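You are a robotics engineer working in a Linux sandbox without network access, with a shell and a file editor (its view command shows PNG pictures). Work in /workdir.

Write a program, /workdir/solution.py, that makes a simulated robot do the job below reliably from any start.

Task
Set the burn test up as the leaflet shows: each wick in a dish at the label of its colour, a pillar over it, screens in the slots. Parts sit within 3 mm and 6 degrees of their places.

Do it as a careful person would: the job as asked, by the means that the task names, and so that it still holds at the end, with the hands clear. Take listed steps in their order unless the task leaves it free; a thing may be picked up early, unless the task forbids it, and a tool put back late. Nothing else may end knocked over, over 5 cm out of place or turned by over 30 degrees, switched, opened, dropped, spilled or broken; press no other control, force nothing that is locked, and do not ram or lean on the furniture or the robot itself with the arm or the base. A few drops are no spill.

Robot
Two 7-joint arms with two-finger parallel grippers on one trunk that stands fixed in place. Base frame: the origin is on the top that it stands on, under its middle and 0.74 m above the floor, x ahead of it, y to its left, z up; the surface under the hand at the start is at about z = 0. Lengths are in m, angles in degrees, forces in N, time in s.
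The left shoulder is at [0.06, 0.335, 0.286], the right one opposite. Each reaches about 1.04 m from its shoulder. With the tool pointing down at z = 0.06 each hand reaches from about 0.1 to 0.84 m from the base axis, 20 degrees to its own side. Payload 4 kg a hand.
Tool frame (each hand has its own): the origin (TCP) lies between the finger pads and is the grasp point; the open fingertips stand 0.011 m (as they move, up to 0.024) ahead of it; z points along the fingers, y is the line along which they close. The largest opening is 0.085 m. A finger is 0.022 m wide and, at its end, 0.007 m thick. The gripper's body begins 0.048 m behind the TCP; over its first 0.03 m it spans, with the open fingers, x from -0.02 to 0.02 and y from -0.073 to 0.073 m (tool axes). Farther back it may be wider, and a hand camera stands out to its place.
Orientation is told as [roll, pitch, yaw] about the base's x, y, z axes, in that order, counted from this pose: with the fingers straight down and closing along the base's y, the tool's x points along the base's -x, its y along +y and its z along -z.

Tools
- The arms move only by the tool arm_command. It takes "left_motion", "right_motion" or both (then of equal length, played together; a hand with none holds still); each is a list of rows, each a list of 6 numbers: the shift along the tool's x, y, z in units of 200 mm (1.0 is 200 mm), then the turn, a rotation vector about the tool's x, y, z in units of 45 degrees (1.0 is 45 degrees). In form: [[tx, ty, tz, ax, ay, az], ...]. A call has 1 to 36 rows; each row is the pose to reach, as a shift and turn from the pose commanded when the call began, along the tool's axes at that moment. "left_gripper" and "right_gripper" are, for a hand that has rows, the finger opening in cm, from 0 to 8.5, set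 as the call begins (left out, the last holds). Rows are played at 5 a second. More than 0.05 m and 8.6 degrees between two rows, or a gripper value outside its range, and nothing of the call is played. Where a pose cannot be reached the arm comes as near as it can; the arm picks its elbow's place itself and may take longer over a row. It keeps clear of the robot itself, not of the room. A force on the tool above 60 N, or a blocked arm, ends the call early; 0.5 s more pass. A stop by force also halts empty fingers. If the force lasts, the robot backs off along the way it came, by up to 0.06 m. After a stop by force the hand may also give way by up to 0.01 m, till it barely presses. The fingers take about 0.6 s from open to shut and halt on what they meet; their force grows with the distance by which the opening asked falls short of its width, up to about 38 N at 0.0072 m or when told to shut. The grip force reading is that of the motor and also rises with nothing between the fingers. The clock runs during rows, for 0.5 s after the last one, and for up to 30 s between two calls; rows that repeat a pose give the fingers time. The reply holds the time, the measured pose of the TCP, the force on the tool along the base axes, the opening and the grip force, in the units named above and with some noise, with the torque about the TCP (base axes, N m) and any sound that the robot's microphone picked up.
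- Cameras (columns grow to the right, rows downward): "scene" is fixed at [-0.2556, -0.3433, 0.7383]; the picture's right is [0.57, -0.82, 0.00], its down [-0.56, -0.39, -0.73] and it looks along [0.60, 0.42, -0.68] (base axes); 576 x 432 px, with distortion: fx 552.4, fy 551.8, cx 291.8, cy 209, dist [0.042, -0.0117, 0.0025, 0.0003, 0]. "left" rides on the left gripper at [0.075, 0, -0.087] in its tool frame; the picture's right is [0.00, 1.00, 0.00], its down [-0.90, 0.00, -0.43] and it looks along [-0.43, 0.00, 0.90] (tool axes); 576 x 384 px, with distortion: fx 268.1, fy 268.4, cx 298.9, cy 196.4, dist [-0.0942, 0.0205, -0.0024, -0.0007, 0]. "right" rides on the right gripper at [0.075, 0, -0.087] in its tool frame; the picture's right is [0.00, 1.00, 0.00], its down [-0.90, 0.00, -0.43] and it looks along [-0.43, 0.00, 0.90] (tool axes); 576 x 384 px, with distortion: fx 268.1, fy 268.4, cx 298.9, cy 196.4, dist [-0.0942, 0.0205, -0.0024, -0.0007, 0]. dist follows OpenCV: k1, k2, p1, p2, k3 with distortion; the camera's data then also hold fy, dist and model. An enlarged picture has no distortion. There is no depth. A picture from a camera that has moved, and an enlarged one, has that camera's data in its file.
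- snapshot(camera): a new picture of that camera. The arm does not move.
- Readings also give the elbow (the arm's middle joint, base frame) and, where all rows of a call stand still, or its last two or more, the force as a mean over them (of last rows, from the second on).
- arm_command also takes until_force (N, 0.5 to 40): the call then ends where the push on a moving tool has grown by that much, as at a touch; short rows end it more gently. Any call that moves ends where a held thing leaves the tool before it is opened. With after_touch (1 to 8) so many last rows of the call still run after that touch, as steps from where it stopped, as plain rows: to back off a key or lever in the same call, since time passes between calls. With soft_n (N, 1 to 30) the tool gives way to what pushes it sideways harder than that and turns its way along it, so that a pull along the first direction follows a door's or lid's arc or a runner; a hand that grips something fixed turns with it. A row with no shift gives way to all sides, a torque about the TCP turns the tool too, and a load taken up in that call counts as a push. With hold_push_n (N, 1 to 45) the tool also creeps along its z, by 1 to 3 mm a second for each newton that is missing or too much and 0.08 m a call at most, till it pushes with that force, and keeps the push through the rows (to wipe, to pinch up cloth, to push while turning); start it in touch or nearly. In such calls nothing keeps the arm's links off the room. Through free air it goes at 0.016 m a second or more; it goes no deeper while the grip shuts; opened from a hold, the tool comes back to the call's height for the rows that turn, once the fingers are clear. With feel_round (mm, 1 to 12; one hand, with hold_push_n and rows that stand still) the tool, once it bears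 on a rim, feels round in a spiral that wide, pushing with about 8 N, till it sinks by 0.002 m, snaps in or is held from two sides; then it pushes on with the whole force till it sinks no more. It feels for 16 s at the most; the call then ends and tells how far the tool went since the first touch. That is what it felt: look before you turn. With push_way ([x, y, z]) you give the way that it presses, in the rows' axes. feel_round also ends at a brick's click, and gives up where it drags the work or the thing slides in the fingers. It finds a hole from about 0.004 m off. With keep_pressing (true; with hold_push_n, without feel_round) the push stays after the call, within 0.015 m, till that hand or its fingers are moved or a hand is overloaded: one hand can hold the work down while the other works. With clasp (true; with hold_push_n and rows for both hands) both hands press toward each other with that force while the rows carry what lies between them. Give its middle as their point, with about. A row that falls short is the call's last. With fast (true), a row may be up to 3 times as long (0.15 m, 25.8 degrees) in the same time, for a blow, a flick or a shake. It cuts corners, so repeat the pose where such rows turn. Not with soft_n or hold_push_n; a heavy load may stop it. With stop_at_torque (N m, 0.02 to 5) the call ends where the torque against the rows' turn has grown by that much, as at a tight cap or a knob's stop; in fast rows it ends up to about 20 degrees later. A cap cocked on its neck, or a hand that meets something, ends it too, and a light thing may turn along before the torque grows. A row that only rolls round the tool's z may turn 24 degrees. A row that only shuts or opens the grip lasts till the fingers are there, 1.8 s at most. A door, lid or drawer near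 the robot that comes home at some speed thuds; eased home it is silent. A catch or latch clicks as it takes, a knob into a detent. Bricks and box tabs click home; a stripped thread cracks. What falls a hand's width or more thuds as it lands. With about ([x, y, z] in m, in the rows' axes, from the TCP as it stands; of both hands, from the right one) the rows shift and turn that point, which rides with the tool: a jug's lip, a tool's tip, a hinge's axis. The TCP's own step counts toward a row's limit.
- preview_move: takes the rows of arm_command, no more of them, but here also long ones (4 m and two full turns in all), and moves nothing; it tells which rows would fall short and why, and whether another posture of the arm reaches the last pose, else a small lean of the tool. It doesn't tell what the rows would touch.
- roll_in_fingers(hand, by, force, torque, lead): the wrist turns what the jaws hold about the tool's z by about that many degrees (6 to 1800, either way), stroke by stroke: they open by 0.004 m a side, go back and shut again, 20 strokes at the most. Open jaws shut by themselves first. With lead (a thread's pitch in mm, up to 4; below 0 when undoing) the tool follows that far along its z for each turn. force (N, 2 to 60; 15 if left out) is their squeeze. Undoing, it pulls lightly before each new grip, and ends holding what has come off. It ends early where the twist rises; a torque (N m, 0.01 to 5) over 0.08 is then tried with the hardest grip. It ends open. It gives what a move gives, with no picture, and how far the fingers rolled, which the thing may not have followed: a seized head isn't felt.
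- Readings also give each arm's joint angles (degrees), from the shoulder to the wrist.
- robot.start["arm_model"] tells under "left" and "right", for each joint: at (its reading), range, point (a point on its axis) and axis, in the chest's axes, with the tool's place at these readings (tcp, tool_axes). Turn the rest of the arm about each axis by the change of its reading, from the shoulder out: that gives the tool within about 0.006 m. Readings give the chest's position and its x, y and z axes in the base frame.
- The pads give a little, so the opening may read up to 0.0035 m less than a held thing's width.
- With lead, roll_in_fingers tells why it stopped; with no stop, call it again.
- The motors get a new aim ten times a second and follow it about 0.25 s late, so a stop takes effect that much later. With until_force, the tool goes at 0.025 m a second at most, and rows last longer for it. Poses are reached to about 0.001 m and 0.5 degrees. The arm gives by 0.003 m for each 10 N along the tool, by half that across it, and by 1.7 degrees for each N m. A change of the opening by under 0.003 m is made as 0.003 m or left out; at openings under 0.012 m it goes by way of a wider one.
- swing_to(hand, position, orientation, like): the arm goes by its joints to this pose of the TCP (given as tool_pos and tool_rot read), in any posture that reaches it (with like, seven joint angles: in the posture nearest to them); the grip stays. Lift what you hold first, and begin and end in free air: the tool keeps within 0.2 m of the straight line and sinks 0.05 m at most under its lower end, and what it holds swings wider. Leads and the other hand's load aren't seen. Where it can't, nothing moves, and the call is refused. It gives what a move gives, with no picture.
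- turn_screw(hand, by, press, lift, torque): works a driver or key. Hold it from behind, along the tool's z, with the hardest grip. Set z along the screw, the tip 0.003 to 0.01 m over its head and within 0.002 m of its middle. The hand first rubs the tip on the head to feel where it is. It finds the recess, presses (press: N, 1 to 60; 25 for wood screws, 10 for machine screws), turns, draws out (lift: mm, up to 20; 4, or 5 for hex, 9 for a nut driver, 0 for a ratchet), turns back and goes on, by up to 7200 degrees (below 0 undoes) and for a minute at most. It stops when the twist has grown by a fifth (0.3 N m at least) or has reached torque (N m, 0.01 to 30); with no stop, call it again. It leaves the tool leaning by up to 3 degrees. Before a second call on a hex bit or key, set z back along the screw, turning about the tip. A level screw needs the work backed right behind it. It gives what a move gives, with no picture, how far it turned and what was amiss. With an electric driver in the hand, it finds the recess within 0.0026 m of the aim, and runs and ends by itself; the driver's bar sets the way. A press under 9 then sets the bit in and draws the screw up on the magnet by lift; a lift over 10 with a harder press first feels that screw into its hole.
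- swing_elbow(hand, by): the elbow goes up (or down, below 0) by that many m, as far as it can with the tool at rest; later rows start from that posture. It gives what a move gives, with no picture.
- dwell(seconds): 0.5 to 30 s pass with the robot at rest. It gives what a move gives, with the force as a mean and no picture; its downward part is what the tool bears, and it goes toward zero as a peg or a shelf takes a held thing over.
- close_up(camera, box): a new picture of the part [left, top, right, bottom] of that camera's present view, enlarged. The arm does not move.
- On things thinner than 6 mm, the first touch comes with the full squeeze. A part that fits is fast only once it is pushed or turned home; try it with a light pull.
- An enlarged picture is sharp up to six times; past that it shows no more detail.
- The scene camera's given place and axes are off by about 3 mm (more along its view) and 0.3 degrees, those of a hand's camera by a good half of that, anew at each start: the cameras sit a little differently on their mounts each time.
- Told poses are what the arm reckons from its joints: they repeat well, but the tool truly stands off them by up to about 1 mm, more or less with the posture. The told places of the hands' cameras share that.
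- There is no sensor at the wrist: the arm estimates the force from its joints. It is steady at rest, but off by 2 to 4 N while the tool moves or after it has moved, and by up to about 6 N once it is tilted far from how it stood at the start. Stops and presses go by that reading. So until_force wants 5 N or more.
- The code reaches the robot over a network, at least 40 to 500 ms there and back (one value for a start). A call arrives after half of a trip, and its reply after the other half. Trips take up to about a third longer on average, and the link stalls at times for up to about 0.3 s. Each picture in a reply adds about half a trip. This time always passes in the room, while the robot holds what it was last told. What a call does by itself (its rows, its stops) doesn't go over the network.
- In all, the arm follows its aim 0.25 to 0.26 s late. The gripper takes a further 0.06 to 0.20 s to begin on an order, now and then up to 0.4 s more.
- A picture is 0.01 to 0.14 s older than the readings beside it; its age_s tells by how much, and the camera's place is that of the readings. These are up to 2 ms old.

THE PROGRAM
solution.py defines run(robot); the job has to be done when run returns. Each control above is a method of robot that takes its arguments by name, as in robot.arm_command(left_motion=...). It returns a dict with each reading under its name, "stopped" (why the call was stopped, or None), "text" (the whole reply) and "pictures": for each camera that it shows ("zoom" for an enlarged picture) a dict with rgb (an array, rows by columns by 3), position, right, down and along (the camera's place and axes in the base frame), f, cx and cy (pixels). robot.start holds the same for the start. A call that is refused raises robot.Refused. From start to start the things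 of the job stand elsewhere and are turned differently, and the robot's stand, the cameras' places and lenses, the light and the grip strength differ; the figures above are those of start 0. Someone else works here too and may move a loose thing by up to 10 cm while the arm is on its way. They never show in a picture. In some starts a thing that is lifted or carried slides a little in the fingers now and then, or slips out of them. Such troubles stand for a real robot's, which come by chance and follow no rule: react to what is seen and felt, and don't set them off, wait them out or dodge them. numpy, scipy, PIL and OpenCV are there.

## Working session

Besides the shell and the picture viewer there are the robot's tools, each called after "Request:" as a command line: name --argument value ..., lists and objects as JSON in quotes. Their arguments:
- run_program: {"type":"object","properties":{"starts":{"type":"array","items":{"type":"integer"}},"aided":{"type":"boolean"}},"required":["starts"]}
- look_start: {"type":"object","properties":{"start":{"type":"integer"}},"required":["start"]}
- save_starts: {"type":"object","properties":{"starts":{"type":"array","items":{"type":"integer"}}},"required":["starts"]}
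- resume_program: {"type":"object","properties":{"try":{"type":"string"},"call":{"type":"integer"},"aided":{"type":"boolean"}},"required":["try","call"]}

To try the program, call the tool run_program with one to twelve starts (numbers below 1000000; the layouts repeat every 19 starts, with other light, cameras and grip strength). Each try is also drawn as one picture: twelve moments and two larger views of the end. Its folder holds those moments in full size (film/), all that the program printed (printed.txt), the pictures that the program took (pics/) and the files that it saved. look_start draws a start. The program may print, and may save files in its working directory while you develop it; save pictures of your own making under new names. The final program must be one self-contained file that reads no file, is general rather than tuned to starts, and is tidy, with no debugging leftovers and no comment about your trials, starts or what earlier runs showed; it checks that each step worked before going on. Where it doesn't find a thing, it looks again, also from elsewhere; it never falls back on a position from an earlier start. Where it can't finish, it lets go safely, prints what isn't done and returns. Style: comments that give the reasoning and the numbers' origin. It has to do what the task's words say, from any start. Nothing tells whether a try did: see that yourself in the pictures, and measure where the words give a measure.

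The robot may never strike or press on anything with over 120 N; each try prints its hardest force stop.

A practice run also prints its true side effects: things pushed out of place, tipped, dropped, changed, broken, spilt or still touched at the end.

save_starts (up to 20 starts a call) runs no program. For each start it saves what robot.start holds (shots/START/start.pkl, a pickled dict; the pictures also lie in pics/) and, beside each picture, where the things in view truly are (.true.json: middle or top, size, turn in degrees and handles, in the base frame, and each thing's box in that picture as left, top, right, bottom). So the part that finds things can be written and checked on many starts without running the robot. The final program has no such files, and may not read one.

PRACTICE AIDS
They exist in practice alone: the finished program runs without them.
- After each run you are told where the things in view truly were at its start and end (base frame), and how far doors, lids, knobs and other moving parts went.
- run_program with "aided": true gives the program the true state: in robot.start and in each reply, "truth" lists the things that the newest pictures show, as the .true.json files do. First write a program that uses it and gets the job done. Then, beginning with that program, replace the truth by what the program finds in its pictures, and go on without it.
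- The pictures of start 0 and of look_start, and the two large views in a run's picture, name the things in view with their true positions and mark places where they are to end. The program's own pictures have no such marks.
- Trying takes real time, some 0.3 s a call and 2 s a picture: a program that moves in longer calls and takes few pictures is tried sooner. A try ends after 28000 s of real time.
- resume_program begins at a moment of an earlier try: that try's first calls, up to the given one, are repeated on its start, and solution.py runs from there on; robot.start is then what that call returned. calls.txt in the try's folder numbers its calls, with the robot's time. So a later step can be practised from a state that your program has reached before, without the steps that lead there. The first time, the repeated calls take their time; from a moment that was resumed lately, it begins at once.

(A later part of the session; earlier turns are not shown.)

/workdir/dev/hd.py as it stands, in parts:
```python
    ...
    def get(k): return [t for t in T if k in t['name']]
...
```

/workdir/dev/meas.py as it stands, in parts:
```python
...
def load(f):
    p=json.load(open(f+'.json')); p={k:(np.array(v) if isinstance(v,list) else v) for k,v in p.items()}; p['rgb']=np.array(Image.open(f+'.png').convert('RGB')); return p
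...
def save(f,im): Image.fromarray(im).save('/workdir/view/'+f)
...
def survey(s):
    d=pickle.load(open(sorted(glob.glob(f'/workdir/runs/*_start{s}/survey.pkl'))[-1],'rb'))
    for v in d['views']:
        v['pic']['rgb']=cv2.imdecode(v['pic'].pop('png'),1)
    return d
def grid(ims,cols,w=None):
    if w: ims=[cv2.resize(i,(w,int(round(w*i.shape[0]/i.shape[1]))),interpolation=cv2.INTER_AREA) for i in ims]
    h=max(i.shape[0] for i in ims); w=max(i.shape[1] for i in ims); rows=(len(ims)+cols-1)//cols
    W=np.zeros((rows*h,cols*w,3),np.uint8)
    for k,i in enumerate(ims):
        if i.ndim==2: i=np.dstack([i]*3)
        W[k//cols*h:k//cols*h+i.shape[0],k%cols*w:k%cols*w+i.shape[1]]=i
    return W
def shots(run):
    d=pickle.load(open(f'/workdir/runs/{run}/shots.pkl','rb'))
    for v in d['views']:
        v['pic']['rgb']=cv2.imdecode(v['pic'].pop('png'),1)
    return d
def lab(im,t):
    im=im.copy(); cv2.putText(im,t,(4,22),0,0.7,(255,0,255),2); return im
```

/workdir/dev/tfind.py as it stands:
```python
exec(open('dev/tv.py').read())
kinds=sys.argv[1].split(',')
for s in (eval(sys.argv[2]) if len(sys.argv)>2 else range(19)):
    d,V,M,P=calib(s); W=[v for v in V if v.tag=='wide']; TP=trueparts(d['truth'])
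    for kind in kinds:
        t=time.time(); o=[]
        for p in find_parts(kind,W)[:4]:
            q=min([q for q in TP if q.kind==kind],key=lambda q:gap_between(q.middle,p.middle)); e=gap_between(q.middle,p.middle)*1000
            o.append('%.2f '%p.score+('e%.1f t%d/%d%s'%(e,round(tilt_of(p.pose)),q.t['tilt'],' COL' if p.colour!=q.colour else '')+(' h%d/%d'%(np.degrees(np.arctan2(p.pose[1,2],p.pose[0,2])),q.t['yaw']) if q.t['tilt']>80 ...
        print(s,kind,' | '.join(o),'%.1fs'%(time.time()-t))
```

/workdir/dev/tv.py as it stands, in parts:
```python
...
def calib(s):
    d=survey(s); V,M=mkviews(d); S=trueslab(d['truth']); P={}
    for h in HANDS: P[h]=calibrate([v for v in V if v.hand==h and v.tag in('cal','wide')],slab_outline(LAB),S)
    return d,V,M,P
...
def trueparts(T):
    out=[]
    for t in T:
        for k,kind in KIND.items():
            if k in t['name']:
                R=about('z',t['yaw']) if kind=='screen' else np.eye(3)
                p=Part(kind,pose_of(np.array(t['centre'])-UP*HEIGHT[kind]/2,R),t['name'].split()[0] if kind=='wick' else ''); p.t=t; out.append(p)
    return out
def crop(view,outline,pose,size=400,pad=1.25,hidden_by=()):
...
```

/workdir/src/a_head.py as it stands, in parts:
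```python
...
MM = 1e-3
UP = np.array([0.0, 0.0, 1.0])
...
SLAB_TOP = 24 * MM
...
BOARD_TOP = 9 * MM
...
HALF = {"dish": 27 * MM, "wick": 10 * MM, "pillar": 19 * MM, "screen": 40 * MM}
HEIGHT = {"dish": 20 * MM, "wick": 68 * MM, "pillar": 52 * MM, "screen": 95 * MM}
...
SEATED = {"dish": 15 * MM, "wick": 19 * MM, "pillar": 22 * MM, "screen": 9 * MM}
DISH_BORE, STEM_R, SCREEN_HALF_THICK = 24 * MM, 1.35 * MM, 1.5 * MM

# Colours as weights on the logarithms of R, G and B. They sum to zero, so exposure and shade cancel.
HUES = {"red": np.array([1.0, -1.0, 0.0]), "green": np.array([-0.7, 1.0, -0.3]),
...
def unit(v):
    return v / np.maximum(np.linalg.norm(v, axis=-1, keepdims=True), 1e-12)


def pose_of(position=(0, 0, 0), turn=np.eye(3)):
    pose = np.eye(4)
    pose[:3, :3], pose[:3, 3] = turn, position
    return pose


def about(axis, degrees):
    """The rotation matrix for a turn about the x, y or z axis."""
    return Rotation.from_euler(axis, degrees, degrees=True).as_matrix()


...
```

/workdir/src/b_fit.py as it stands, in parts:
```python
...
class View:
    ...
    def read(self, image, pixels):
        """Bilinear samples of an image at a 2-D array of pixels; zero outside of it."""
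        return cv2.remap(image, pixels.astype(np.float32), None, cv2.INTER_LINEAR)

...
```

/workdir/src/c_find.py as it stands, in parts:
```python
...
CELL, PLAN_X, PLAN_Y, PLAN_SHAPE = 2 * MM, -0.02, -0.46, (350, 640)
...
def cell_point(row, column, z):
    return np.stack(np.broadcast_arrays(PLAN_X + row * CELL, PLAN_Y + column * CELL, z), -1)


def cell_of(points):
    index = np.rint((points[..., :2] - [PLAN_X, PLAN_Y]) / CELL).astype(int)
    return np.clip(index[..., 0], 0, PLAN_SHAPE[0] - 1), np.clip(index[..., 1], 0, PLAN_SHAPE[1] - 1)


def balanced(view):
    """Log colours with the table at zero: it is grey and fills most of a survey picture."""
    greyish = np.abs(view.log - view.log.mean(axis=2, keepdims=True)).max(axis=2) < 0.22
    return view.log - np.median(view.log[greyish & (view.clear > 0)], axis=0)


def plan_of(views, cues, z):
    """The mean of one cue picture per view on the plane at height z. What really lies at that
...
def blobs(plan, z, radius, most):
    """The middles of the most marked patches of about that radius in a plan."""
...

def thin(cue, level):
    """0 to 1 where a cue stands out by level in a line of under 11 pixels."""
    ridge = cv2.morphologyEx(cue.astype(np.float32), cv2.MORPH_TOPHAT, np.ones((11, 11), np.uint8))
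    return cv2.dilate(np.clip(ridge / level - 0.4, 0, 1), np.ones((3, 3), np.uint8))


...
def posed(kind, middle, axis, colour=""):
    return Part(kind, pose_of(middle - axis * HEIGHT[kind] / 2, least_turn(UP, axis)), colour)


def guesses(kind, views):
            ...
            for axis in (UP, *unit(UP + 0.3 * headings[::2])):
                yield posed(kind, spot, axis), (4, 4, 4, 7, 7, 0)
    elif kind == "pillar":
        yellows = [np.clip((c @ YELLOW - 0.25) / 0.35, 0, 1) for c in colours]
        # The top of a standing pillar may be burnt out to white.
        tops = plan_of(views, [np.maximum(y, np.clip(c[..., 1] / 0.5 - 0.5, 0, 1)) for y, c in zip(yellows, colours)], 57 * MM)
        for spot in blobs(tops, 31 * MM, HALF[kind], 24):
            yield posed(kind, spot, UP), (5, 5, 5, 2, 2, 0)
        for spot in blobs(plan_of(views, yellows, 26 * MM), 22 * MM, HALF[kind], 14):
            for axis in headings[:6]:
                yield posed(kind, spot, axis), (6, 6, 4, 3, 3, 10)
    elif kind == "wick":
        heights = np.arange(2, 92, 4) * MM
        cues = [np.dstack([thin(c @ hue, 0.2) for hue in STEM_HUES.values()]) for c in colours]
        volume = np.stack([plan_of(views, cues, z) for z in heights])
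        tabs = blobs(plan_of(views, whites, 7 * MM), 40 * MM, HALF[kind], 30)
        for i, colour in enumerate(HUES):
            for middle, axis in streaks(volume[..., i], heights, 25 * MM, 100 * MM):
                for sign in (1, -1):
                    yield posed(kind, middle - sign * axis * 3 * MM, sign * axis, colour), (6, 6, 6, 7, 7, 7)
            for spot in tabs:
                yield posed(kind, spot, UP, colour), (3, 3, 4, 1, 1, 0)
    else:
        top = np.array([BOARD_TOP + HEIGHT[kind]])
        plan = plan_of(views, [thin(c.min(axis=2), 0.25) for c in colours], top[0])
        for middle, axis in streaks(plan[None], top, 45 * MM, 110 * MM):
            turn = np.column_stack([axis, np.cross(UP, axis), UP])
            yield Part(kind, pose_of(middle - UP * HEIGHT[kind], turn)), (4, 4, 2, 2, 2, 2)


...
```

```bash
cd /workdir; cat dev/meas.py; echo ------; cat dev/base.py; echo -----; cat dev/kin0.py; echo ----; cat dev/hd.py
```

```text
import numpy as np, cv2, json
from PIL import Image
np.set_printoptions(suppress=True,linewidth=200,precision=4)
def load(f):
    p=json.load(open(f+'.json')); p={k:(np.array(v) if isinstance(v,list) else v) for k,v in p.items()}; p['rgb']=np.array(Image.open(f+'.png').convert('RGB')); return p
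def proj(p,X):
    d=np.asarray(X)-p['position']; z=d@p['along']; x=d@p['right']/z; y=d@p['down']/z
    if 'dist' in p:
        k=p['dist']; r2=x*x+y*y; f=1+k[0]*r2+k[1]*r2*r2
        x,y=x*f+2*k[2]*x*y+k[3]*(r2+2*x*x), y*f+k[2]*(r2+2*y*y)+2*k[3]*x*y
    return np.stack([p['f']*x+p['cx'],p.get('fy',p['f'])*y+p['cy']],-1)
def rect(p,o,ex,ey,rx,ry,res,grid=0.01):
    a=np.arange(rx[0],rx[1],res); b=np.arange(ry[1],ry[0],-res)
    X=np.array(o)+a[None,:,None]*np.array(ex)+b[:,None,None]*np.array(ey)
    uv=proj(p,X).astype(np.float32); im=cv2.remap(p['rgb'],uv[...,0],uv[...,1],cv2.INTER_CUBIC)
    if grid:
        ov=im.copy()
        for g in np.arange(np.ceil(rx[0]/grid),rx[1]/grid):
            c=int(round((g*grid-rx[0])/res)); cv2.line(ov,(c,0),(c,len(b)),(0,255,255),1); cv2.putText(im,'%d'%round(g*grid*1000),(c+1,12),0,0.35,(255,0,255)); cv2.putText(ov,'%d'%round(g*grid*1000),(c+1,12),0,0.35,(255,0,255))
        for g in np.arange(np.ceil(ry[0]/grid),ry[1]/grid):
            c=int(round((ry[1]-g*grid)/res)); cv2.line(ov,(0,c),(len(a),c),(0,255,255),1); cv2.putText(im,'%d'%round(g*grid*1000),(1,c-1),0,0.35,(255,0,255));cv2.putText(ov,'%d'%round(g*grid*1000),(1,c-1),0,0.35,(255,0,255))
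        im=cv2.addWeighted(im,0.7,ov,0.3,0)
    return im
def save(f,im): Image.fromarray(im).save('/workdir/view/'+f)
import pickle, glob
def survey(s):
    d=pickle.load(open(sorted(glob.glob(f'/workdir/runs/*_start{s}/survey.pkl'))[-1],'rb'))
    for v in d['views']:
        v['pic']['rgb']=cv2.imdecode(v['pic'].pop('png'),1)
    return d
def grid(ims,cols,w=None):
    if w: ims=[cv2.resize(i,(w,int(round(w*i.shape[0]/i.shape[1]))),interpolation=cv2.INTER_AREA) for i in ims]
    h=max(i.shape[0] for i in ims); w=max(i.shape[1] for i in ims); rows=(len(ims)+cols-1)//cols
    W=np.zeros((rows*h,cols*w,3),np.uint8)
    for k,i in enumerate(ims):
        if i.ndim==2: i=np.dstack([i]*3)
        W[k//cols*h:k//cols*h+i.shape[0],k%cols*w:k%cols*w+i.shape[1]]=i
    return W
def shots(run):
    d=pickle.load(open(f'/workdir/runs/{run}/shots.pkl','rb'))
    for v in d['views']:
        v['pic']['rgb']=cv2.imdecode(v['pic'].pop('png'),1)
    return d
def lab(im,t):
    im=im.copy(); cv2.putText(im,t,(4,22),0,0.7,(255,0,255),2); return im
------
import numpy as np, cv2, time, pickle
np.set_printoptions(suppress=True,linewidth=200)
from scipy.spatial.transform import Rotation as Rot
R0 = np.diag([-1.0, 1.0, -1.0])
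def rpy2R(rpy): return Rot.from_euler('xyz', rpy, degrees=True).as_matrix() @ R0
def R2rpy(R): return Rot.from_matrix(R @ R0).as_euler('xyz', degrees=True)
class Bot:
    def __init__(s, robot):
        s.r = robot; s.last = robot.start
        s.cmd = {h: s.pose(h) for h in ('left', 'right')}
    def pose(s, h): return np.array(s.last[h+'_tool_pos'], float), rpy2R(s.last[h+'_tool_rot'])
    def rows(s, h, way, step=0.04, ang=8.0):
        p0, Q0 = s.pose(h); rows = []; p, Q = p0, Q0
        for p1, Q1 in way:
            p1 = np.array(p1, float)
            rv = Rot.from_matrix(Q.T @ Q1).as_rotvec()
            n = max(1, int(np.ceil(max(np.linalg.norm(p1-p)/step, np.degrees(np.linalg.norm(rv))/ang))))
            for i in range(1, n+1):
                pi = p+(p1-p)*i/n; Qi = Q @ Rot.from_rotvec(rv*i/n).as_matrix()
                rows.append(list(Q0.T@(pi-p0)/0.2)+list(Rot.from_matrix(Q0.T@Qi).as_rotvec(degrees=True)/45))
            p, Q = p1, Q1
        return [[float(x) for x in r] for r in rows]
    def move(s, h, p, Q=None, grip=None, step=0.04, hold=0, **kw):
        if Q is None: Q = s.cmd[h][1]
        rows = s.rows(h, [(p, Q)], step); rows += [rows[-1]]*hold
        a = {h+'_motion': rows}
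        if grip is not None: a[h+'_gripper'] = grip
        t=time.time()
        s.last = s.r.arm_command(**a, **kw)
        s.cmd[h] = (np.array(p, float), Q)
        if s.last['stopped']: s.cmd[h] = s.pose(h)
        L=s.last
        print('move', h, np.round(p,4), R2rpy(Q).round(1), '->', L[h+'_tool_pos'], L[h+'_tool_rot'], 'F',L[h+'_contact_force'],'gap',L[h+'_finger_gap'],L[h+'_grip_force'], 'T',L[h+'_torque'], (L['stopped'] or '')[:60], 't',L['clock'])
        return s.last
    def px(s, pic, X):
        d = np.array(X)-pic['position']
        x, y = d@pic['right']/(d@pic['along']), d@pic['down']/(d@pic['along'])
        k = pic.get('dist', [0]*5); r2=x*x+y*y; f=1+k[0]*r2+k[1]*r2*r2
        return np.array([pic['f']*x*f+pic['cx'], pic.get('fy',pic['f'])*y*f+pic['cy']])
    def zoom(s, h, X, size=96):
        pic = dict(s.r.start['pictures'][h])
        p0,Q0=np.array(s.r.start[h+'_tool_pos']),rpy2R(s.r.start[h+'_tool_rot']); p,Q=s.pose(h)
        pic['position']=p+Q@Q0.T@(pic['position']-p0)
        for k in ('right','down','along'): pic[k]=Q@Q0.T@pic[k]
        u, v = s.px(pic, X)
        u=np.clip(u,size/2,576-size/2); v=np.clip(v,size/3,384-size/3)
        box = [int(u-size/2), int(v-size/3), int(u+size/2), int(v+size/3)]
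        t=time.time()
        try: r = s.r.close_up(camera=h, box=box)
        except s.r.Refused as e:
            print('refused', box, e); return None
        z = r['pictures']['zoom']
        pass
        return z
    def fk(s,h,q):
        m=s.r.start['arm_model'][h]
        R=np.eye(3); t=np.array([0,0,0.2858]); P=[];A=[]
        for i in range(7):
            a=np.array(m['axis'][i]); a=a/np.linalg.norm(a); p=np.array(m['point'][i])
            P.append(R@p+t);A.append(R@a)
            Ri=Rot.from_rotvec(a*np.radians(q[i]-m['at'][i])).as_matrix(); t=t+R@(p-Ri@p); R=R@Ri
        return R@m['tcp']+t, R@np.array(m['tool_axes']).T, np.array(P),np.array(A)
    def ik(s,h,p,Q):
        sg=1 if h=='left' else -1
        w=np.array(p)-0.3095*Q[:,2]-[0.06,0.33*sg,0.2858]
        az=np.arctan2(w[1],w[0]); d=np.linalg.norm(w); a,b=0.4208,0.3143
        q4=np.arccos(np.clip((d*d-a*a-b*b)/(2*a*b),-1,1))
        q2=np.arctan2(np.hypot(w[0],w[1]),w[2])-np.arctan2(b*np.sin(q4),a+b*np.cos(q4))
        M=Rot.from_euler('ZY',[az,q2+q4]).as_matrix().T@Q@np.diag([-1,-1,1])
        e=Rot.from_matrix(M).as_euler('ZYZ')
        out=[]
        for e5,e6,e7 in (e,(e[0]+np.pi,-e[1],e[2]+np.pi)):
            q=np.degrees([-az*sg,q2,0,q4,e5*sg,e6,e7*sg]); q=(q+180)%360-180; out.append(q)
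        out.sort(key=lambda q:abs(q[4])+1000*(abs(q[6])>170)); q=out[0]
        for it in range(5):
            pp,R,P,A=s.fk(h,q); J=np.vstack([np.cross(A,pp-P).T,A.T])
            q=q+np.degrees(np.linalg.pinv(J)@np.r_[p-pp,Rot.from_matrix(Q@R.T).as_rotvec()])
        return q
    def swing(s,h,p,rpy):
        Q=rpy2R(rpy); q=s.ik(h,np.array(p),Q); t=time.time(); c=s.last['clock']
        try: s.last=L=s.r.swing_to(hand=h,position=[float(x) for x in p],orientation=[float(x) for x in rpy],like=[float(x) for x in q])
        except s.r.Refused as e:
            print('swing refused',h,p,rpy,q.round(),e); return
        s.cmd[h]=(np.array(p,float),Q)
        print('swing',h,p,rpy,'->',L[h+'_tool_pos'],L[h+'_tool_rot'],'like',q.round(1),'dq',(L[h+'_joint angles']-q).round(1),L['stopped'],round(L['clock']-c,1),round(time.time()-t,1))
-----
import numpy as np, pickle, re, sys
from scipy.spatial.transform import Rotation as Rot
exec(open('dev/base.py').read())
np.set_printoptions(suppress=True,linewidth=200,precision=3)
d=pickle.load(open('shots/0/start.pkl','rb'))
def rod(a,t):
    K=np.array([[0,-a[2],a[1]],[a[2],0,-a[0]],[-a[1],a[0],0]]); return np.eye(3)+np.sin(t)*K+(1-np.cos(t))*K@K
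def fk(m,q):
    R=np.eye(3); t=np.array([0,0,0.2857]); P=[];A=[]
    for i in range(7):
        a=np.array(m['axis'][i]); a=a/np.linalg.norm(a); p=np.array(m['point'][i])
        P.append(R@p+t);A.append(R@a)
        Ri=rod(a,np.radians(q[i]-m['at'][i])); t=t+R@(p-Ri@p); R=R@Ri
    return R@m['tcp']+t, R@np.array(m['tool_axes']).T, np.array(P),np.array(A)
if __name__=='__main__':
  for h in ('left','right'):
    m=d['arm_model'][h]
    p,R,P,A=fk(m,[0]*7); print(h,p,R,P,A,sep='\n')
  def track(m,q,p1,R1,w,n=10):
    p0,R0_,_,_=fk(m,q); rv=Rot.from_matrix(R1@R0_.T).as_rotvec(); q=np.array(q,float)
    for k in range(1,n+1):
        pt=p0+(p1-p0)*k/n; Rt=Rot.from_rotvec(rv*k/n).as_matrix()@R0_
        for it in range(3):
            p,R,P,A=fk(m,q); J=np.vstack([np.cross(A,p-P).T,A.T])
            e=np.r_[pt-p,Rot.from_matrix(Rt@R.T).as_rotvec()]
            q+=np.degrees(w*(np.linalg.pinv(J*w)@e))
    return q
  for run in ('004','005'):
    q={h:np.array(d[h+'_joint angles']) for h in ('left','right')}
    for l in open(f'runs/{run}_start0/printed.txt'):
        if not l.startswith('move'): continue
        h=l.split()[1]; br=re.findall(r'\[([^\]]*)\]',l)
        f=lambda s:np.array([float(x) for x in s.replace(',',' ').split()])
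        p1,r1,q1=f(br[2]),f(br[3]),f(br[5])
        m=d['arm_model'][h]
        pf,Rf,_,_=fk(m,q1)
        qq=track(m,q[h],pf,Rf,np.ones(7))
        print(h,p1,r1.round(),'fkerr',((pf-p1)*1000).round(1),'dq',(qq-q1).round(1))
        q[h]=q1
----
import io, contextlib
def run(robot):
    with contextlib.redirect_stdout(io.StringIO()) as f:
        try: go(robot)
        finally: open('log.txt','w').write(f.getvalue())
Z=np.array([0,0,1.]); xy=lambda p,z:np.array([p[0],p[1],z]); D=rpy2R([0,0,180])
def setup(robot):
    global b,T,get,shot,near
    b = Bot(robot); T=list(robot.start['truth']); out=[]
    def get(k): return [t for t in T if k in t['name']]
    def shot(h,tag,box=(170,130,428,302),at=None,cam=None):
        r=robot.close_up(camera=cam or h,box=list(box)); p=dict(r['pictures']['zoom']); p['png']=cv2.imencode('.png',p.pop('rgb'))[1]
        out.append(dict(pic=p,hand=h,tag=tag,pos=b.last[h+'_tool_pos'],rot=b.last[h+'_tool_rot'],gap=b.last[h+'_finger_gap'],truth=r.get('truth')))
        pickle.dump(dict(views=out,truth=T),open('shots.pkl','wb'))
        print('  shot',len(out)-1,tag,[(t['name'][-6:],t['centre'],t['tilt'],t['yaw']) for t in r['truth'] if 'tilt' in t and 'board' not in t['name'] and 'slab' not in t['name'] and np.linalg.norm((np.array(t['centre'])-b.last[h+'_tool_pos'])[:2])<0.04])
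        return r['truth']
    def near(tr,k,p):
        c=[t for t in tr if k in t['name'] and np.linalg.norm(np.array(t['centre'])[:2]-p[:2])<0.12]
        return np.array(min(c,key=lambda t:np.linalg.norm(np.array(t['centre'])[:2]-p[:2]))['centre']) if c else p
```

```bash
cd /workdir; ls runs view | head -80; python3 - <<'E'
import pickle
d=pickle.load(open('shots/0/start.pkl','rb'))
print(d.keys())
print(d['arm_model'])
E
```

```text
runs:
002_start7
003_start0
004_start0
005_start0
006_start0
007_start1
007_start4
008_start0
008_start1
008_start2
008_start3
008_start4
008_start5
008_start6
008_start7
008_start8
008_start9
009_start10
009_start11
009_start12
009_start13
009_start14
009_start15
009_start16
009_start17
009_start18
010_start5
011_start5

view:
a.png
b.png
s0wide.png
scenes0.png
scenes1.png
scenes2.png
scenes3.png
scenes4.png
dict_keys(['stopped', 'text', 'clock', 'left_tool_pos', 'left_tool_rot', 'left_contact_force', 'left_torque', 'left_finger_gap', 'left_grip_force', 'left_joint angles', 'left_elbow', 'right_tool_pos', 'right_tool_rot', 'right_contact_force', 'right_torque', 'right_finger_gap', 'right_grip_force', 'right_joint angles', 'right_elbow', 'chest position', 'chest axes', 'pictures', 'arm_model'])
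{'left': {'at': [-2.36, 16.55, -34.33, 90.53, 9.55, 75.85, 146.78], 'range': [[-175.0, 175.0], [-126.0, 126.0], [-175.0, 175.0], [2.0, 145.0], [-175.0, 175.0], [-117.0, 117.0], [-175.0, 175.0]], 'point': [[0.06, 0.33, -0.1283], [0.0598, 0.3354, 0.0], [0.1194, 0.3442, 0.2017], [0.176, 0.3413, 0.4044], [0.3419, 0.2252, 0.3545], [0.4278, 0.1688, 0.3287], [0.4278, 0.1687, 0.1612]], 'axis': [[0.0, 0.0, -1.0], [-0.0412, 0.9992, 0.0], [0.2846, 0.0117, 0.9586], [0.5061, 0.8474, -0.1606], [0.8115, -0.5309, -0.2441], [0.5476, 0.8368, 0.0002], [0.0004, 0.0, -1.0]], 'slides': [False, False, False, False, False, False, False], 'tcp': [0.4278, 0.1687, 0.0192], 'tool_axes': [[-1.0, -0.0003, -0.0004], [-0.0003, 1.0, 0.0], [0.0004, 0.0, -1.0]]}, 'right': {'at': [-29.03, 22.11, -71.34, 87.04, 20.97, 85.8, 137.49], 'range': [[-175.0, 175.0], [-126.0, 126.0], [-175.0, 175.0], [2.0, 145.0], [-175.0, 175.0], [-117.0, 117.0], [-175.0, 175.0]], 'point': [[0.06, -0.33, -0.1283], [0.0574, -0.3347, 0.0], [0.1235, -0.3787, 0.1949], [0.1889, -0.4126, 0.3921], [0.3381, -0.2676, 0.3793], [0.4159, -0.196, 0.3717], [0.4159, -0.1958, 0.2042]], 'axis': [[0.0, 0.0, 1.0], [0.4852, 0.8744, 0.0], [-0.3291, 0.1826, -0.9265], [-0.6123, 0.7056, 0.3566], [-0.7349, -0.6743, 0.0723], [-0.6761, 0.7368, -0.0003], [-0.0008, -0.0003, 1.0]], 'slides': [False, False, False, False, False, False, False], 'tcp': [0.416, -0.1958, 0.0622], 'tool_axes': [[-1.0, -0.0006, -0.0008], [-0.0006, 1.0, 0.0003], [0.0008, 0.0003, -1.0]]}}
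```

View /workdir/start0/pics/000_scene.png

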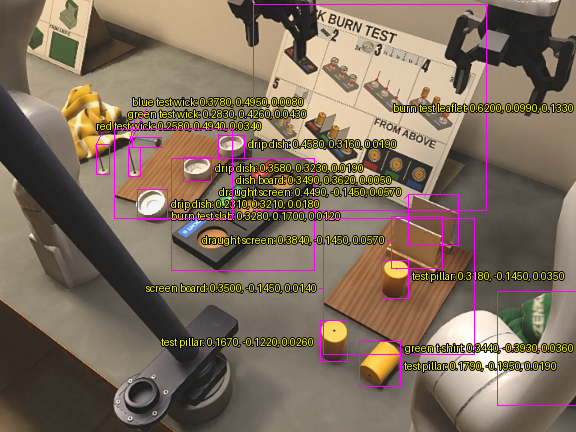

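```bash
cd /workdir; cat > dev/g0.py <<'E'
exec(open('dev/tv.py').read())
ims=[]
for s in eval(sys.argv[1]):
    d,V,M,P=calib(s); W=[v for v in V if v.tag=='wide']
    pl=plan_of(W,[balanced(v) for v in W],0.0)
    im=np.clip(np.exp(pl)*110,0,255).astype(np.uint8)[::-1,::-1]
    ims.append(lab(np.ascontiguousarray(im),str(s)))
save('a.png',grid(ims,2))
E
python3 dev/g0.py "[0,1,3,13,15,18]"; python3 - <<'E'
exec(open('/workdir/dev/meas.py').read())
for s in range(19):
    d=survey(s)
    print(s,[(t['name'][-8:],np.round(t['centre'],3).tolist(),t.get('yaw'),np.round(t.get('size',0),3).tolist()) for t in d['truth'] if 'leaflet' in t['name']], [t['name'] for t in d['truth'] if not any(k in t['name'] for k in ('dish','wick','pillar','screen','slab','leaflet'))])
E
```

```text
0 [(' leaflet', [0.62, 0.099, 0.133], -92.0, [0.42, 0.193, 0.265])] ['green t-shirt', 'yellow tea towel']
1 [(' leaflet', [0.617, 0.109, 0.133], -91.0, [0.42, 0.193, 0.265])] ['green t-shirt', 'yellow tea towel']
2 [(' leaflet', [0.627, 0.051, 0.133], -90.0, [0.42, 0.193, 0.265])] ['green t-shirt', 'yellow tea towel', 'matchbox']
3 [(' leaflet', [0.629, 0.002, 0.133], -90.0, [0.42, 0.193, 0.265])] ['green t-shirt', 'yellow tea towel']
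4 [(' leaflet', [0.522, 0.169, 0.133], -89.0, [0.42, 0.193, 0.265])] ['green t-shirt', 'yellow tea towel']
5 [(' leaflet', [0.631, 0.065, 0.133], -90.0, [0.42, 0.193, 0.265])] ['green t-shirt', 'yellow tea towel']
6 [(' leaflet', [0.622, 0.206, 0.133], -87.0, [0.42, 0.193, 0.265])] ['green t-shirt', 'yellow tea towel']
7 [(' leaflet', [0.63, 0.25, 0.133], -89.0, [0.42, 0.193, 0.265])] ['green t-shirt', 'yellow tea towel']
8 [(' leaflet', [0.613, 0.082, 0.133], -90.0, [0.42, 0.193, 0.265])] ['green t-shirt', 'yellow tea towel']
9 [(' leaflet', [0.63, 0.16, 0.133], -90.0, [0.42, 0.193, 0.265])] ['green t-shirt', 'yellow tea towel']
10 [(' leaflet', [0.533, 0.131, 0.133], -90.0, [0.42, 0.193, 0.265])] ['green t-shirt', 'yellow tea towel']
11 [(' leaflet', [0.617, 0.2, 0.133], -94.0, [0.42, 0.193, 0.265])] ['green t-shirt', 'yellow tea towel']
12 [(' leaflet', [0.615, 0.184, 0.133], -87.0, [0.42, 0.193, 0.265])] ['green t-shirt', 'yellow tea towel']
13 [(' leaflet', [0.628, 0.156, 0.133], -91.0, [0.42, 0.193, 0.265])] ['green t-shirt', 'yellow tea towel']
14 [(' leaflet', [0.625, 0.17, 0.133], -89.0, [0.42, 0.193, 0.265])] ['green t-shirt', 'yellow tea towel']
15 [(' leaflet', [0.613, 0.189, 0.133], -91.0, [0.42, 0.193, 0.265])] ['green t-shirt', 'yellow tea towel']
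16 [(' leaflet', [0.603, 0.195, 0.133], -89.0, [0.42, 0.193, 0.265])] ['green t-shirt', 'yellow tea towel']
17 [(' leaflet', [0.579, 0.184, 0.133], -90.0, [0.42, 0.193, 0.265])] ['green t-shirt', 'yellow tea towel']
18 [(' leaflet', [0.606, 0.155, 0.133], -86.0, [0.42, 0.193, 0.265])] ['green t-shirt', 'yellow tea towel']
```

View /workdir/view/a.png

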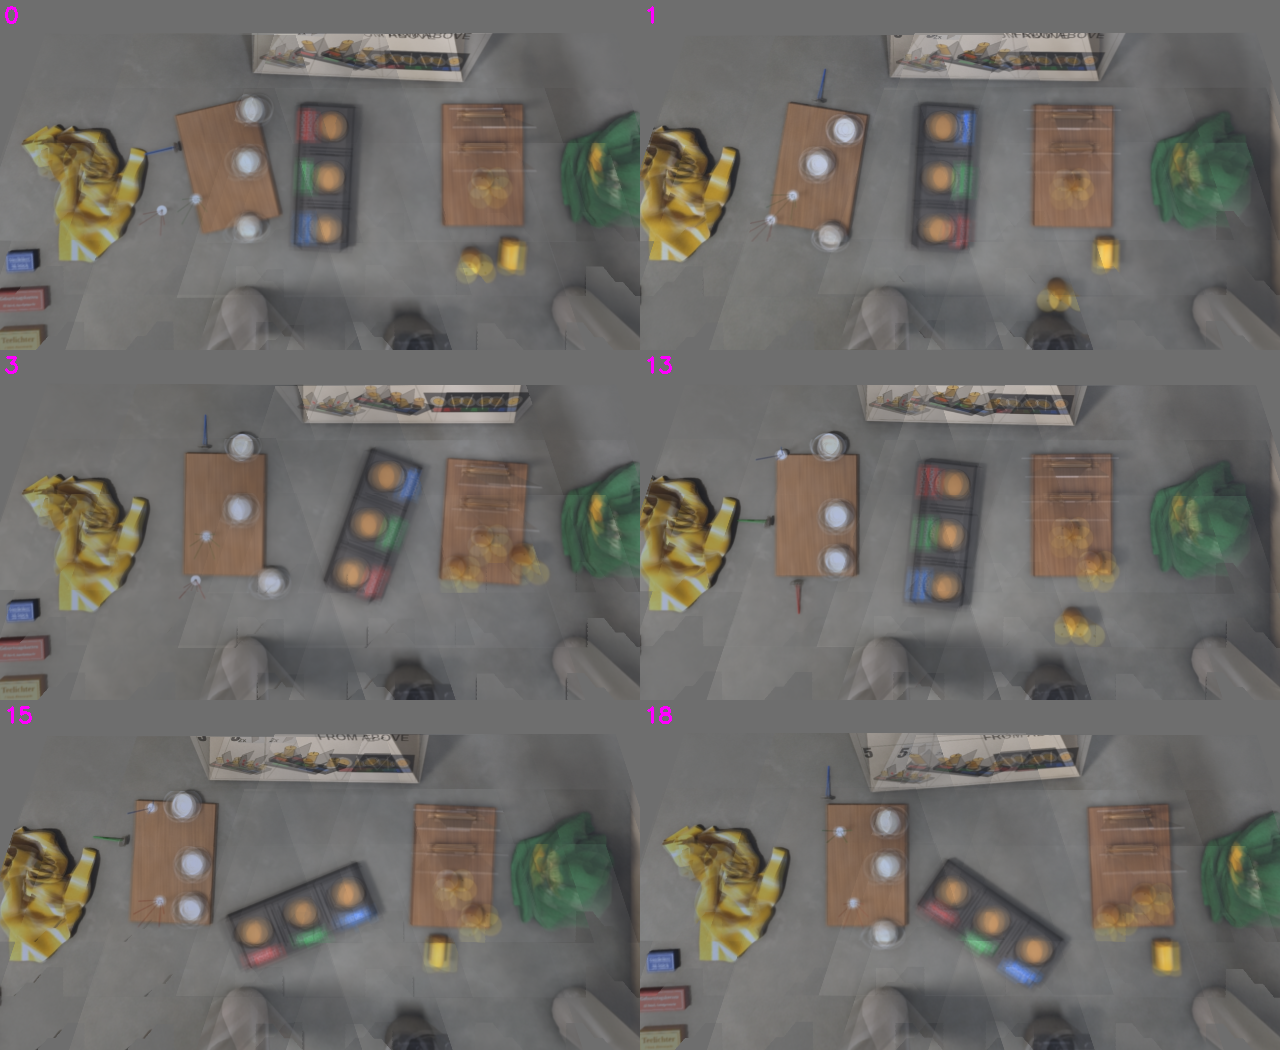

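```bash
cd /workdir; cat > dev/g1.py <<'E'
exec(open('dev/tv.py').read())
for s in range(19):
    d,V,M,P=calib(s); W=[v for v in V if v.tag=='wide']
    pl=plan_of(W,[balanced(v) for v in W],0.009)
    o=[]
    for t in d['truth']:
        if 'board' in t['name']:
            g=np.stack(np.meshgrid(np.linspace(-.07,.07,20),np.linspace(-.07,.07,20),[0]),-1).reshape(-1,3)+t['centre']
            c=pl[cell_of(g)]; o.append(np.r_[np.median(c[:,0]-c[:,1]),np.median(c[:,1]-c[:,2]),np.median(c.mean(1))].round(2))
        if 'towel' in t['name'] or 'shirt' in t['name']:
            g=np.stack(np.meshgrid(np.linspace(-.05,.05,20),np.linspace(-.05,.05,20),[0]),-1).reshape(-1,3)+t['centre']
            c=pl[cell_of(g)]; o.append(np.r_[np.median(c[:,0]-c[:,1]),np.median(c[:,1]-c[:,2]),np.median(c.mean(1))].round(2))
    print(s,*o)
print([t for t in d['truth'] if 'board' in t['name']])
d=shots('011_start5'); print([(i,v['tag']) for i,v in enumerate(d['views'])])
d,V,M,P=calib(5); TP=[p for p in trueparts(d['truth']) if p.kind=='screen']
save('a.png',grid([crop(v,screen_outline,TP[0].pose,400,1.8) for v in V if v.hand=='right' and v.tag=='wide'],3))
E
python3 dev/g1.py
```

```text
0 [ 0.26  0.2  -0.08] [ 0.24  0.2  -0.04] [-0.31  0.22 -0.4 ] [ 0.16  0.5  -0.15]
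1 [ 0.22  0.19 -0.01] [ 0.25  0.18 -0.04] [-0.29  0.24 -0.3 ] [ 0.2   0.49 -0.21]
2 [-0.23  0.21 -0.3 ] [ 0.26  0.19 -0.14] [ 0.15  0.48 -0.12] [ 0.24  0.21 -0.08]
3 [-0.32  0.24 -0.37] [ 0.23  0.2  -0.04] [ 0.25  0.19 -0.08] [ 0.15  0.49 -0.16]
4 [ 0.25  0.2  -0.09] [-0.25  0.25 -0.33] [0.23 0.2  0.01] [ 0.13  0.43 -0.24]
5 [-0.3   0.22 -0.39] [ 0.25  0.18 -0.13] [ 0.24  0.21 -0.02] [ 0.14  0.48 -0.14]
6 [-0.31  0.24 -0.28] [ 0.24  0.18 -0.07] [ 0.23  0.19 -0.  ] [ 0.15  0.48 -0.26]
7 [ 0.24  0.19 -0.05] [-0.33  0.25 -0.36] [ 0.22  0.18 -0.03] [ 0.19  0.52 -0.22]
8 [ 0.26  0.18 -0.09] [-0.29  0.23 -0.29] [ 0.23  0.2  -0.03] [ 0.13  0.43 -0.17]
9 [-0.32  0.23 -0.38] [ 0.24  0.19 -0.09] [ 0.23  0.2  -0.05] [ 0.17  0.51 -0.2 ]
10 [-0.27  0.25 -0.39] [ 0.24  0.2  -0.07] [0.23 0.2  0.  ] [ 0.17  0.47 -0.2 ]
11 [0.23 0.2  0.02] [ 0.25  0.17 -0.08] [-0.29  0.24 -0.23] [ 0.17  0.47 -0.22]
12 [-0.28  0.22 -0.37] [ 0.25  0.19 -0.06] [ 0.23  0.2  -0.03] [ 0.17  0.51 -0.16]
13 [ 0.25  0.17 -0.09] [-0.31  0.24 -0.25] [0.23 0.2  0.01] [ 0.18  0.49 -0.21]
14 [ 0.24  0.2  -0.07] [-0.33  0.26 -0.32] [ 0.21  0.18 -0.03] [ 0.12  0.47 -0.19]
15 [ 0.24  0.19 -0.07] [-0.32  0.25 -0.32] [ 0.23  0.2  -0.02] [ 0.19  0.5  -0.25]
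16 [ 0.26  0.18 -0.06] [-0.27  0.18 -0.33] [ 0.24  0.2  -0.02] [ 0.19  0.5  -0.18]
17 [0.22 0.17 0.01] [-0.27  0.22 -0.29] [ 0.26  0.2  -0.06] [ 0.16  0.46 -0.22]
18 [-0.29  0.23 -0.38] [ 0.23  0.2  -0.03] [ 0.26  0.18 -0.09] [ 0.16  0.48 -0.16]
[{'name': 'dish board', 'centre': [0.35, 0.365, 0.005], 'size': [0.16, 0.24, 0.009], 'yaw': -90.0, 'tilt': 0, 'foot_top_z': [0.0, 0.009]}, {'name': 'screen board', 'centre': [0.347, -0.161, 0.014], 'size': [0.16, 0.24, 0.027], 'yaw': -88.0, 'tilt': 0, 'foot_top_z': [0.0, 0.027]}]
[(0, 'dish hover'), (1, 'dish above'), (2, 'dish down'), (3, 'dish open'), (4, 'dish left'), (5, 'dish hover'), (6, 'dish above'), (7, 'dish down'), (8, 'dish open'), (9, 'dish left'), (10, 'wick hover'), (11, 'wick pre'), (12, 'wick grip'), (13, 'wick high'), (14, 'wick above'), (15, 'wick above z'), (16, 'wick down'), (17, 'wick open'), (18, 'wick left'), (19, 'wick hover'), (20, 'wick pre'), (21, 'wick grip'), (22, 'wick high'), (23, 'wick above'), (24, 'wick above z'), (25, 'wick down'), (26, 'wick open'), (27, 'wick left'), (28, 'pil hover'), (29, 'pil high'), (30, 'pil above'), (31, 'pil half'), (32, 'pil down'), (33, 'pil open'), (34, 'pil left'), (35, 'pil hover'), (36, 'pil high'), (37, 'pil above'), (38, 'pil half'), (39, 'pil down'), (40, 'pil open'), (41, 'pil left'), (42, 'scr hover'), (43, 'scr high'), (44, 'scene'), (45, 'scr above 0 0 0'), (46, 'scr above 0 1 0'), (47, 'scr above 0 2 0'), (48, 'scr above 0 3 0'), (49, 'scr above 0 -1 0'), (50, 'scr above 0 -2 0'), (51, 'scr above 0 -3 0'), (52, 'scr above 1 0 0'), (53, 'scr above 2 0 0'), (54, 'scr above 3 0 0'), (55, 'scr above -1 0 0'), (56, 'scr above -2 0 0'), (57, 'scr above -3 0 0'), (58, 'scr above 0 0 2'), (59, 'scr above 0 0 -2'), (60, 'scr open'), (61, 'scr left')]
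```

View /workdir/view/a.png

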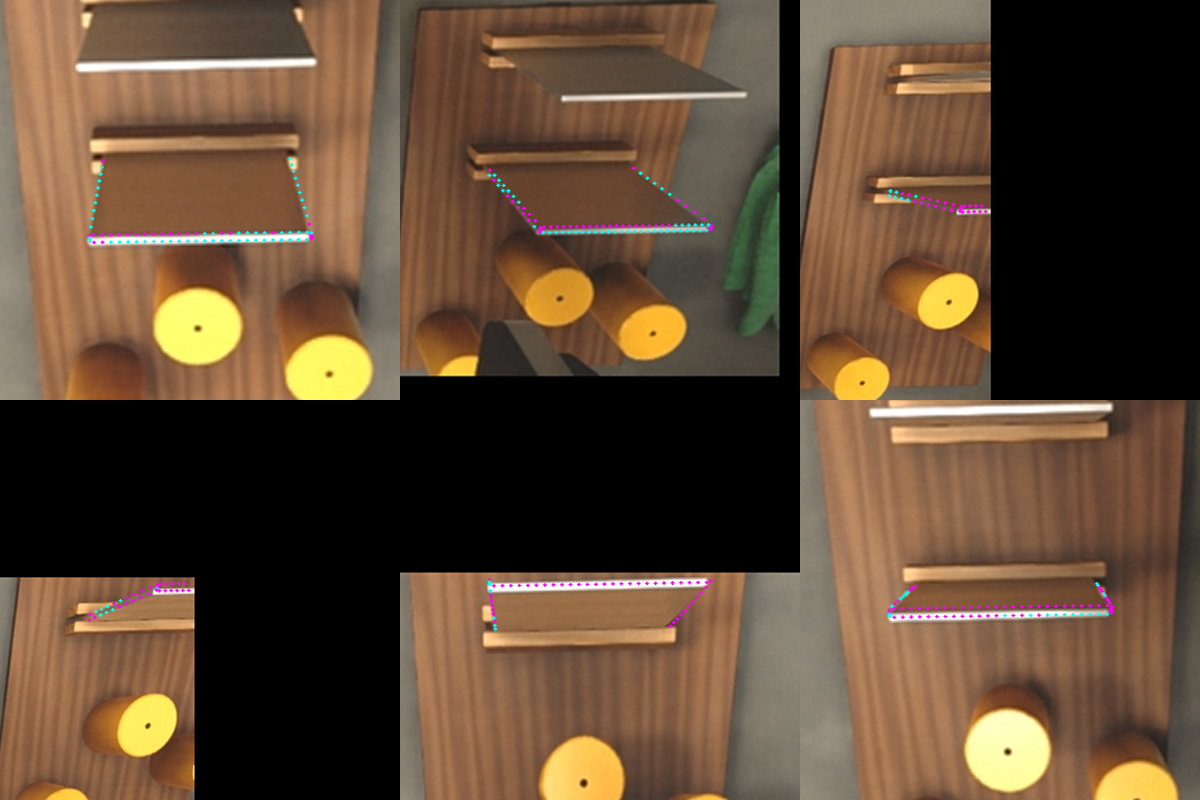

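```bash
cd /workdir; python3 - <<'E'
import re
s=open('src/c_find.py').read()
s=s.replace('''def thin(cue, level):''','''def bars(plan, z, half, most, headings):
    """The poses (x along the bar) at which a rectangle covers the most marked cells of a plan."""
    reach = int(np.hypot(*half) / CELL) + 1
    offsets = np.stack(np.mgrid[-reach:reach + 1, -reach:reach + 1], -1) * CELL
    cover = []
    for heading in headings:
        inside = np.clip((half - np.abs(offsets @ about("z", heading)[:2, :2])) / CELL + 0.5, 0, 1).prod(axis=2)
        cover.append(cv2.filter2D(plan.astype(np.float32), -1, inside / inside.sum(), borderType=cv2.BORDER_CONSTANT))
    best, heading = np.max(cover, axis=0), np.take(headings, np.argmax(cover, axis=0))
    rows, columns = np.nonzero((best == ndimage.maximum_filter(best, 2 * reach)) & (best > 0.4))
    order = np.argsort(-best[rows, columns])[:most]
    return [pose_of(cell_point(row, column, z), about("z", heading[row, column]))
            for row, column in zip(rows[order], columns[order])]


def thin(cue, level):''')
s=s.replace('''            for spot in tabs:
                yield posed(kind, spot, UP, colour), (3, 3, 4, 1, 1, 0)
''','''            for spot in tabs:
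                yield posed(kind, spot, UP, colour), (3, 3, 4, 1, 1, 0)
            # A wick that lies on its tab's rim and its tip has its middle 6 mm over the ground.
            for level in np.searchsorted(heights, 5 * MM + np.array([0, BOARD_TOP, SLAB_TOP])):
                for bar in bars(volume[level, ..., i], heights[level], np.array([28, 1]) * MM, 6, range(0, 180, 6)):
                    for sign in (1, -1):
                        axis = unit(sign * bar[:3, 0] - LYING_WICK_SLOPE * UP)
                        yield posed(kind, bar[:3, 3] - 3 * MM * axis, axis, colour), (6, 6, 2, 2, 2, 3)
''')
s=s.replace("blobs(plan_of(views, yellows, 26 * MM), 22 * MM, HALF[kind], 14)","blobs(plan_of(views, yellows, 26 * MM), 22 * MM, HALF[kind], 24)")
open('src/c_find.py','w').write(s)
s=open('src/a_head.py').read()
s=s.replace('''DISH_BORE, STEM_R, SCREEN_HALF_THICK = 24 * MM, 1.35 * MM, 1.5 * MM
''','''DISH_BORE, STEM_R, SCREEN_HALF_THICK = 24 * MM, 1.35 * MM, 1.5 * MM
LYING_WICK_SLOPE = (HALF["wick"] - STEM_R) / HEIGHT["wick"]
''')
open('src/a_head.py','w').write(s)
E
(python3 dev/tfind.py wick "[0,1,2,3,4,6]" > /tmp/o1 &  python3 dev/tfind.py wick "[10,12,13,15,18]" > /tmp/o2; python3 dev/tfind.py pillar "[0,18]" >> /tmp/o2; wait); cat /tmp/o1 /tmp/o2
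```

```text
0 wick 0.87 e1.3 t1/0 | 0.86 e0.7 t0/0 | 0.72 e1.2 t94/93 h102/17 | 0.52 FALSE(601,5,43) 11.0s
1 wick 0.88 e1.6 t0/0 | 0.88 e1.1 t0/0 | 0.73 e1.2 t99/97 h-10/-71 | 0.51 FALSE(598,14,43) 10.9s
2 wick 0.88 e0.6 t0/0 | 0.83 e0.8 t0/0 | 0.64 e1.4 t97/97 h91/31 | 0.57 FALSE(549,-116,32) 11.5s
3 wick 0.87 e0.4 t0/0 | 0.86 e1.0 t0/0 | 0.74 e0.7 t99/97 h0/118 | 0.48 FALSE(482,384,89) 10.1s
4 wick 0.85 e0.8 t1/0 | 0.82 e0.7 t1/0 | 0.73 e0.9 t98/97 h88/28 | 0.46 FALSE(300,788,19) 11.3s
6 wick 0.85 e2.1 t1/0 | 0.82 e1.9 t1/0 | 0.68 e1.3 t98/97 h96/-174 | 0.45 FALSE(572,29,29) 11.3s
10 wick 0.81 e0.9 t1/0 | 0.68 e0.5 t97/97 h172/54 | 0.66 e0.9 t97/97 h82/2 | 0.45 FALSE(499,29,53) 11.1s
12 wick 0.88 e0.9 t0/0 | 0.88 e0.6 t0/0 | 0.71 e0.7 t98/97 h94/1 | 0.49 FALSE(105,791,17) 11.7s
13 wick 0.88 e1.6 t0/0 | 0.77 e0.6 t98/97 h-179/82 | 0.69 e1.1 t97/97 h88/-5 | 0.48 FALSE(564,294,51) 10.5s
15 wick 0.88 e0.8 t1/0 | 0.87 e1.0 t1/0 | 0.67 e1.8 t98/97 h83/178 | 0.51 FALSE(417,751,17) 10.4s
18 wick 0.88 e0.8 t0/0 | 0.88 e0.6 t0/0 | 0.71 e1.8 t100/97 h0/-87 | 0.47 FALSE(528,286,49) 11.2s
0 pillar 0.78 e0.9 t1/0 | 0.75 e1.1 t1/0 | 0.67 e1.3 t89/90 h-5/84 | 0.48 FALSE(309,601,25) 5.1s
18 pillar 0.75 e1.0 t1/0 | 0.74 e1.0 t1/0 | 0.67 e1.5 t88/90 h2/-88 | 0.48 FALSE(309,600,24) 4.5s
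```

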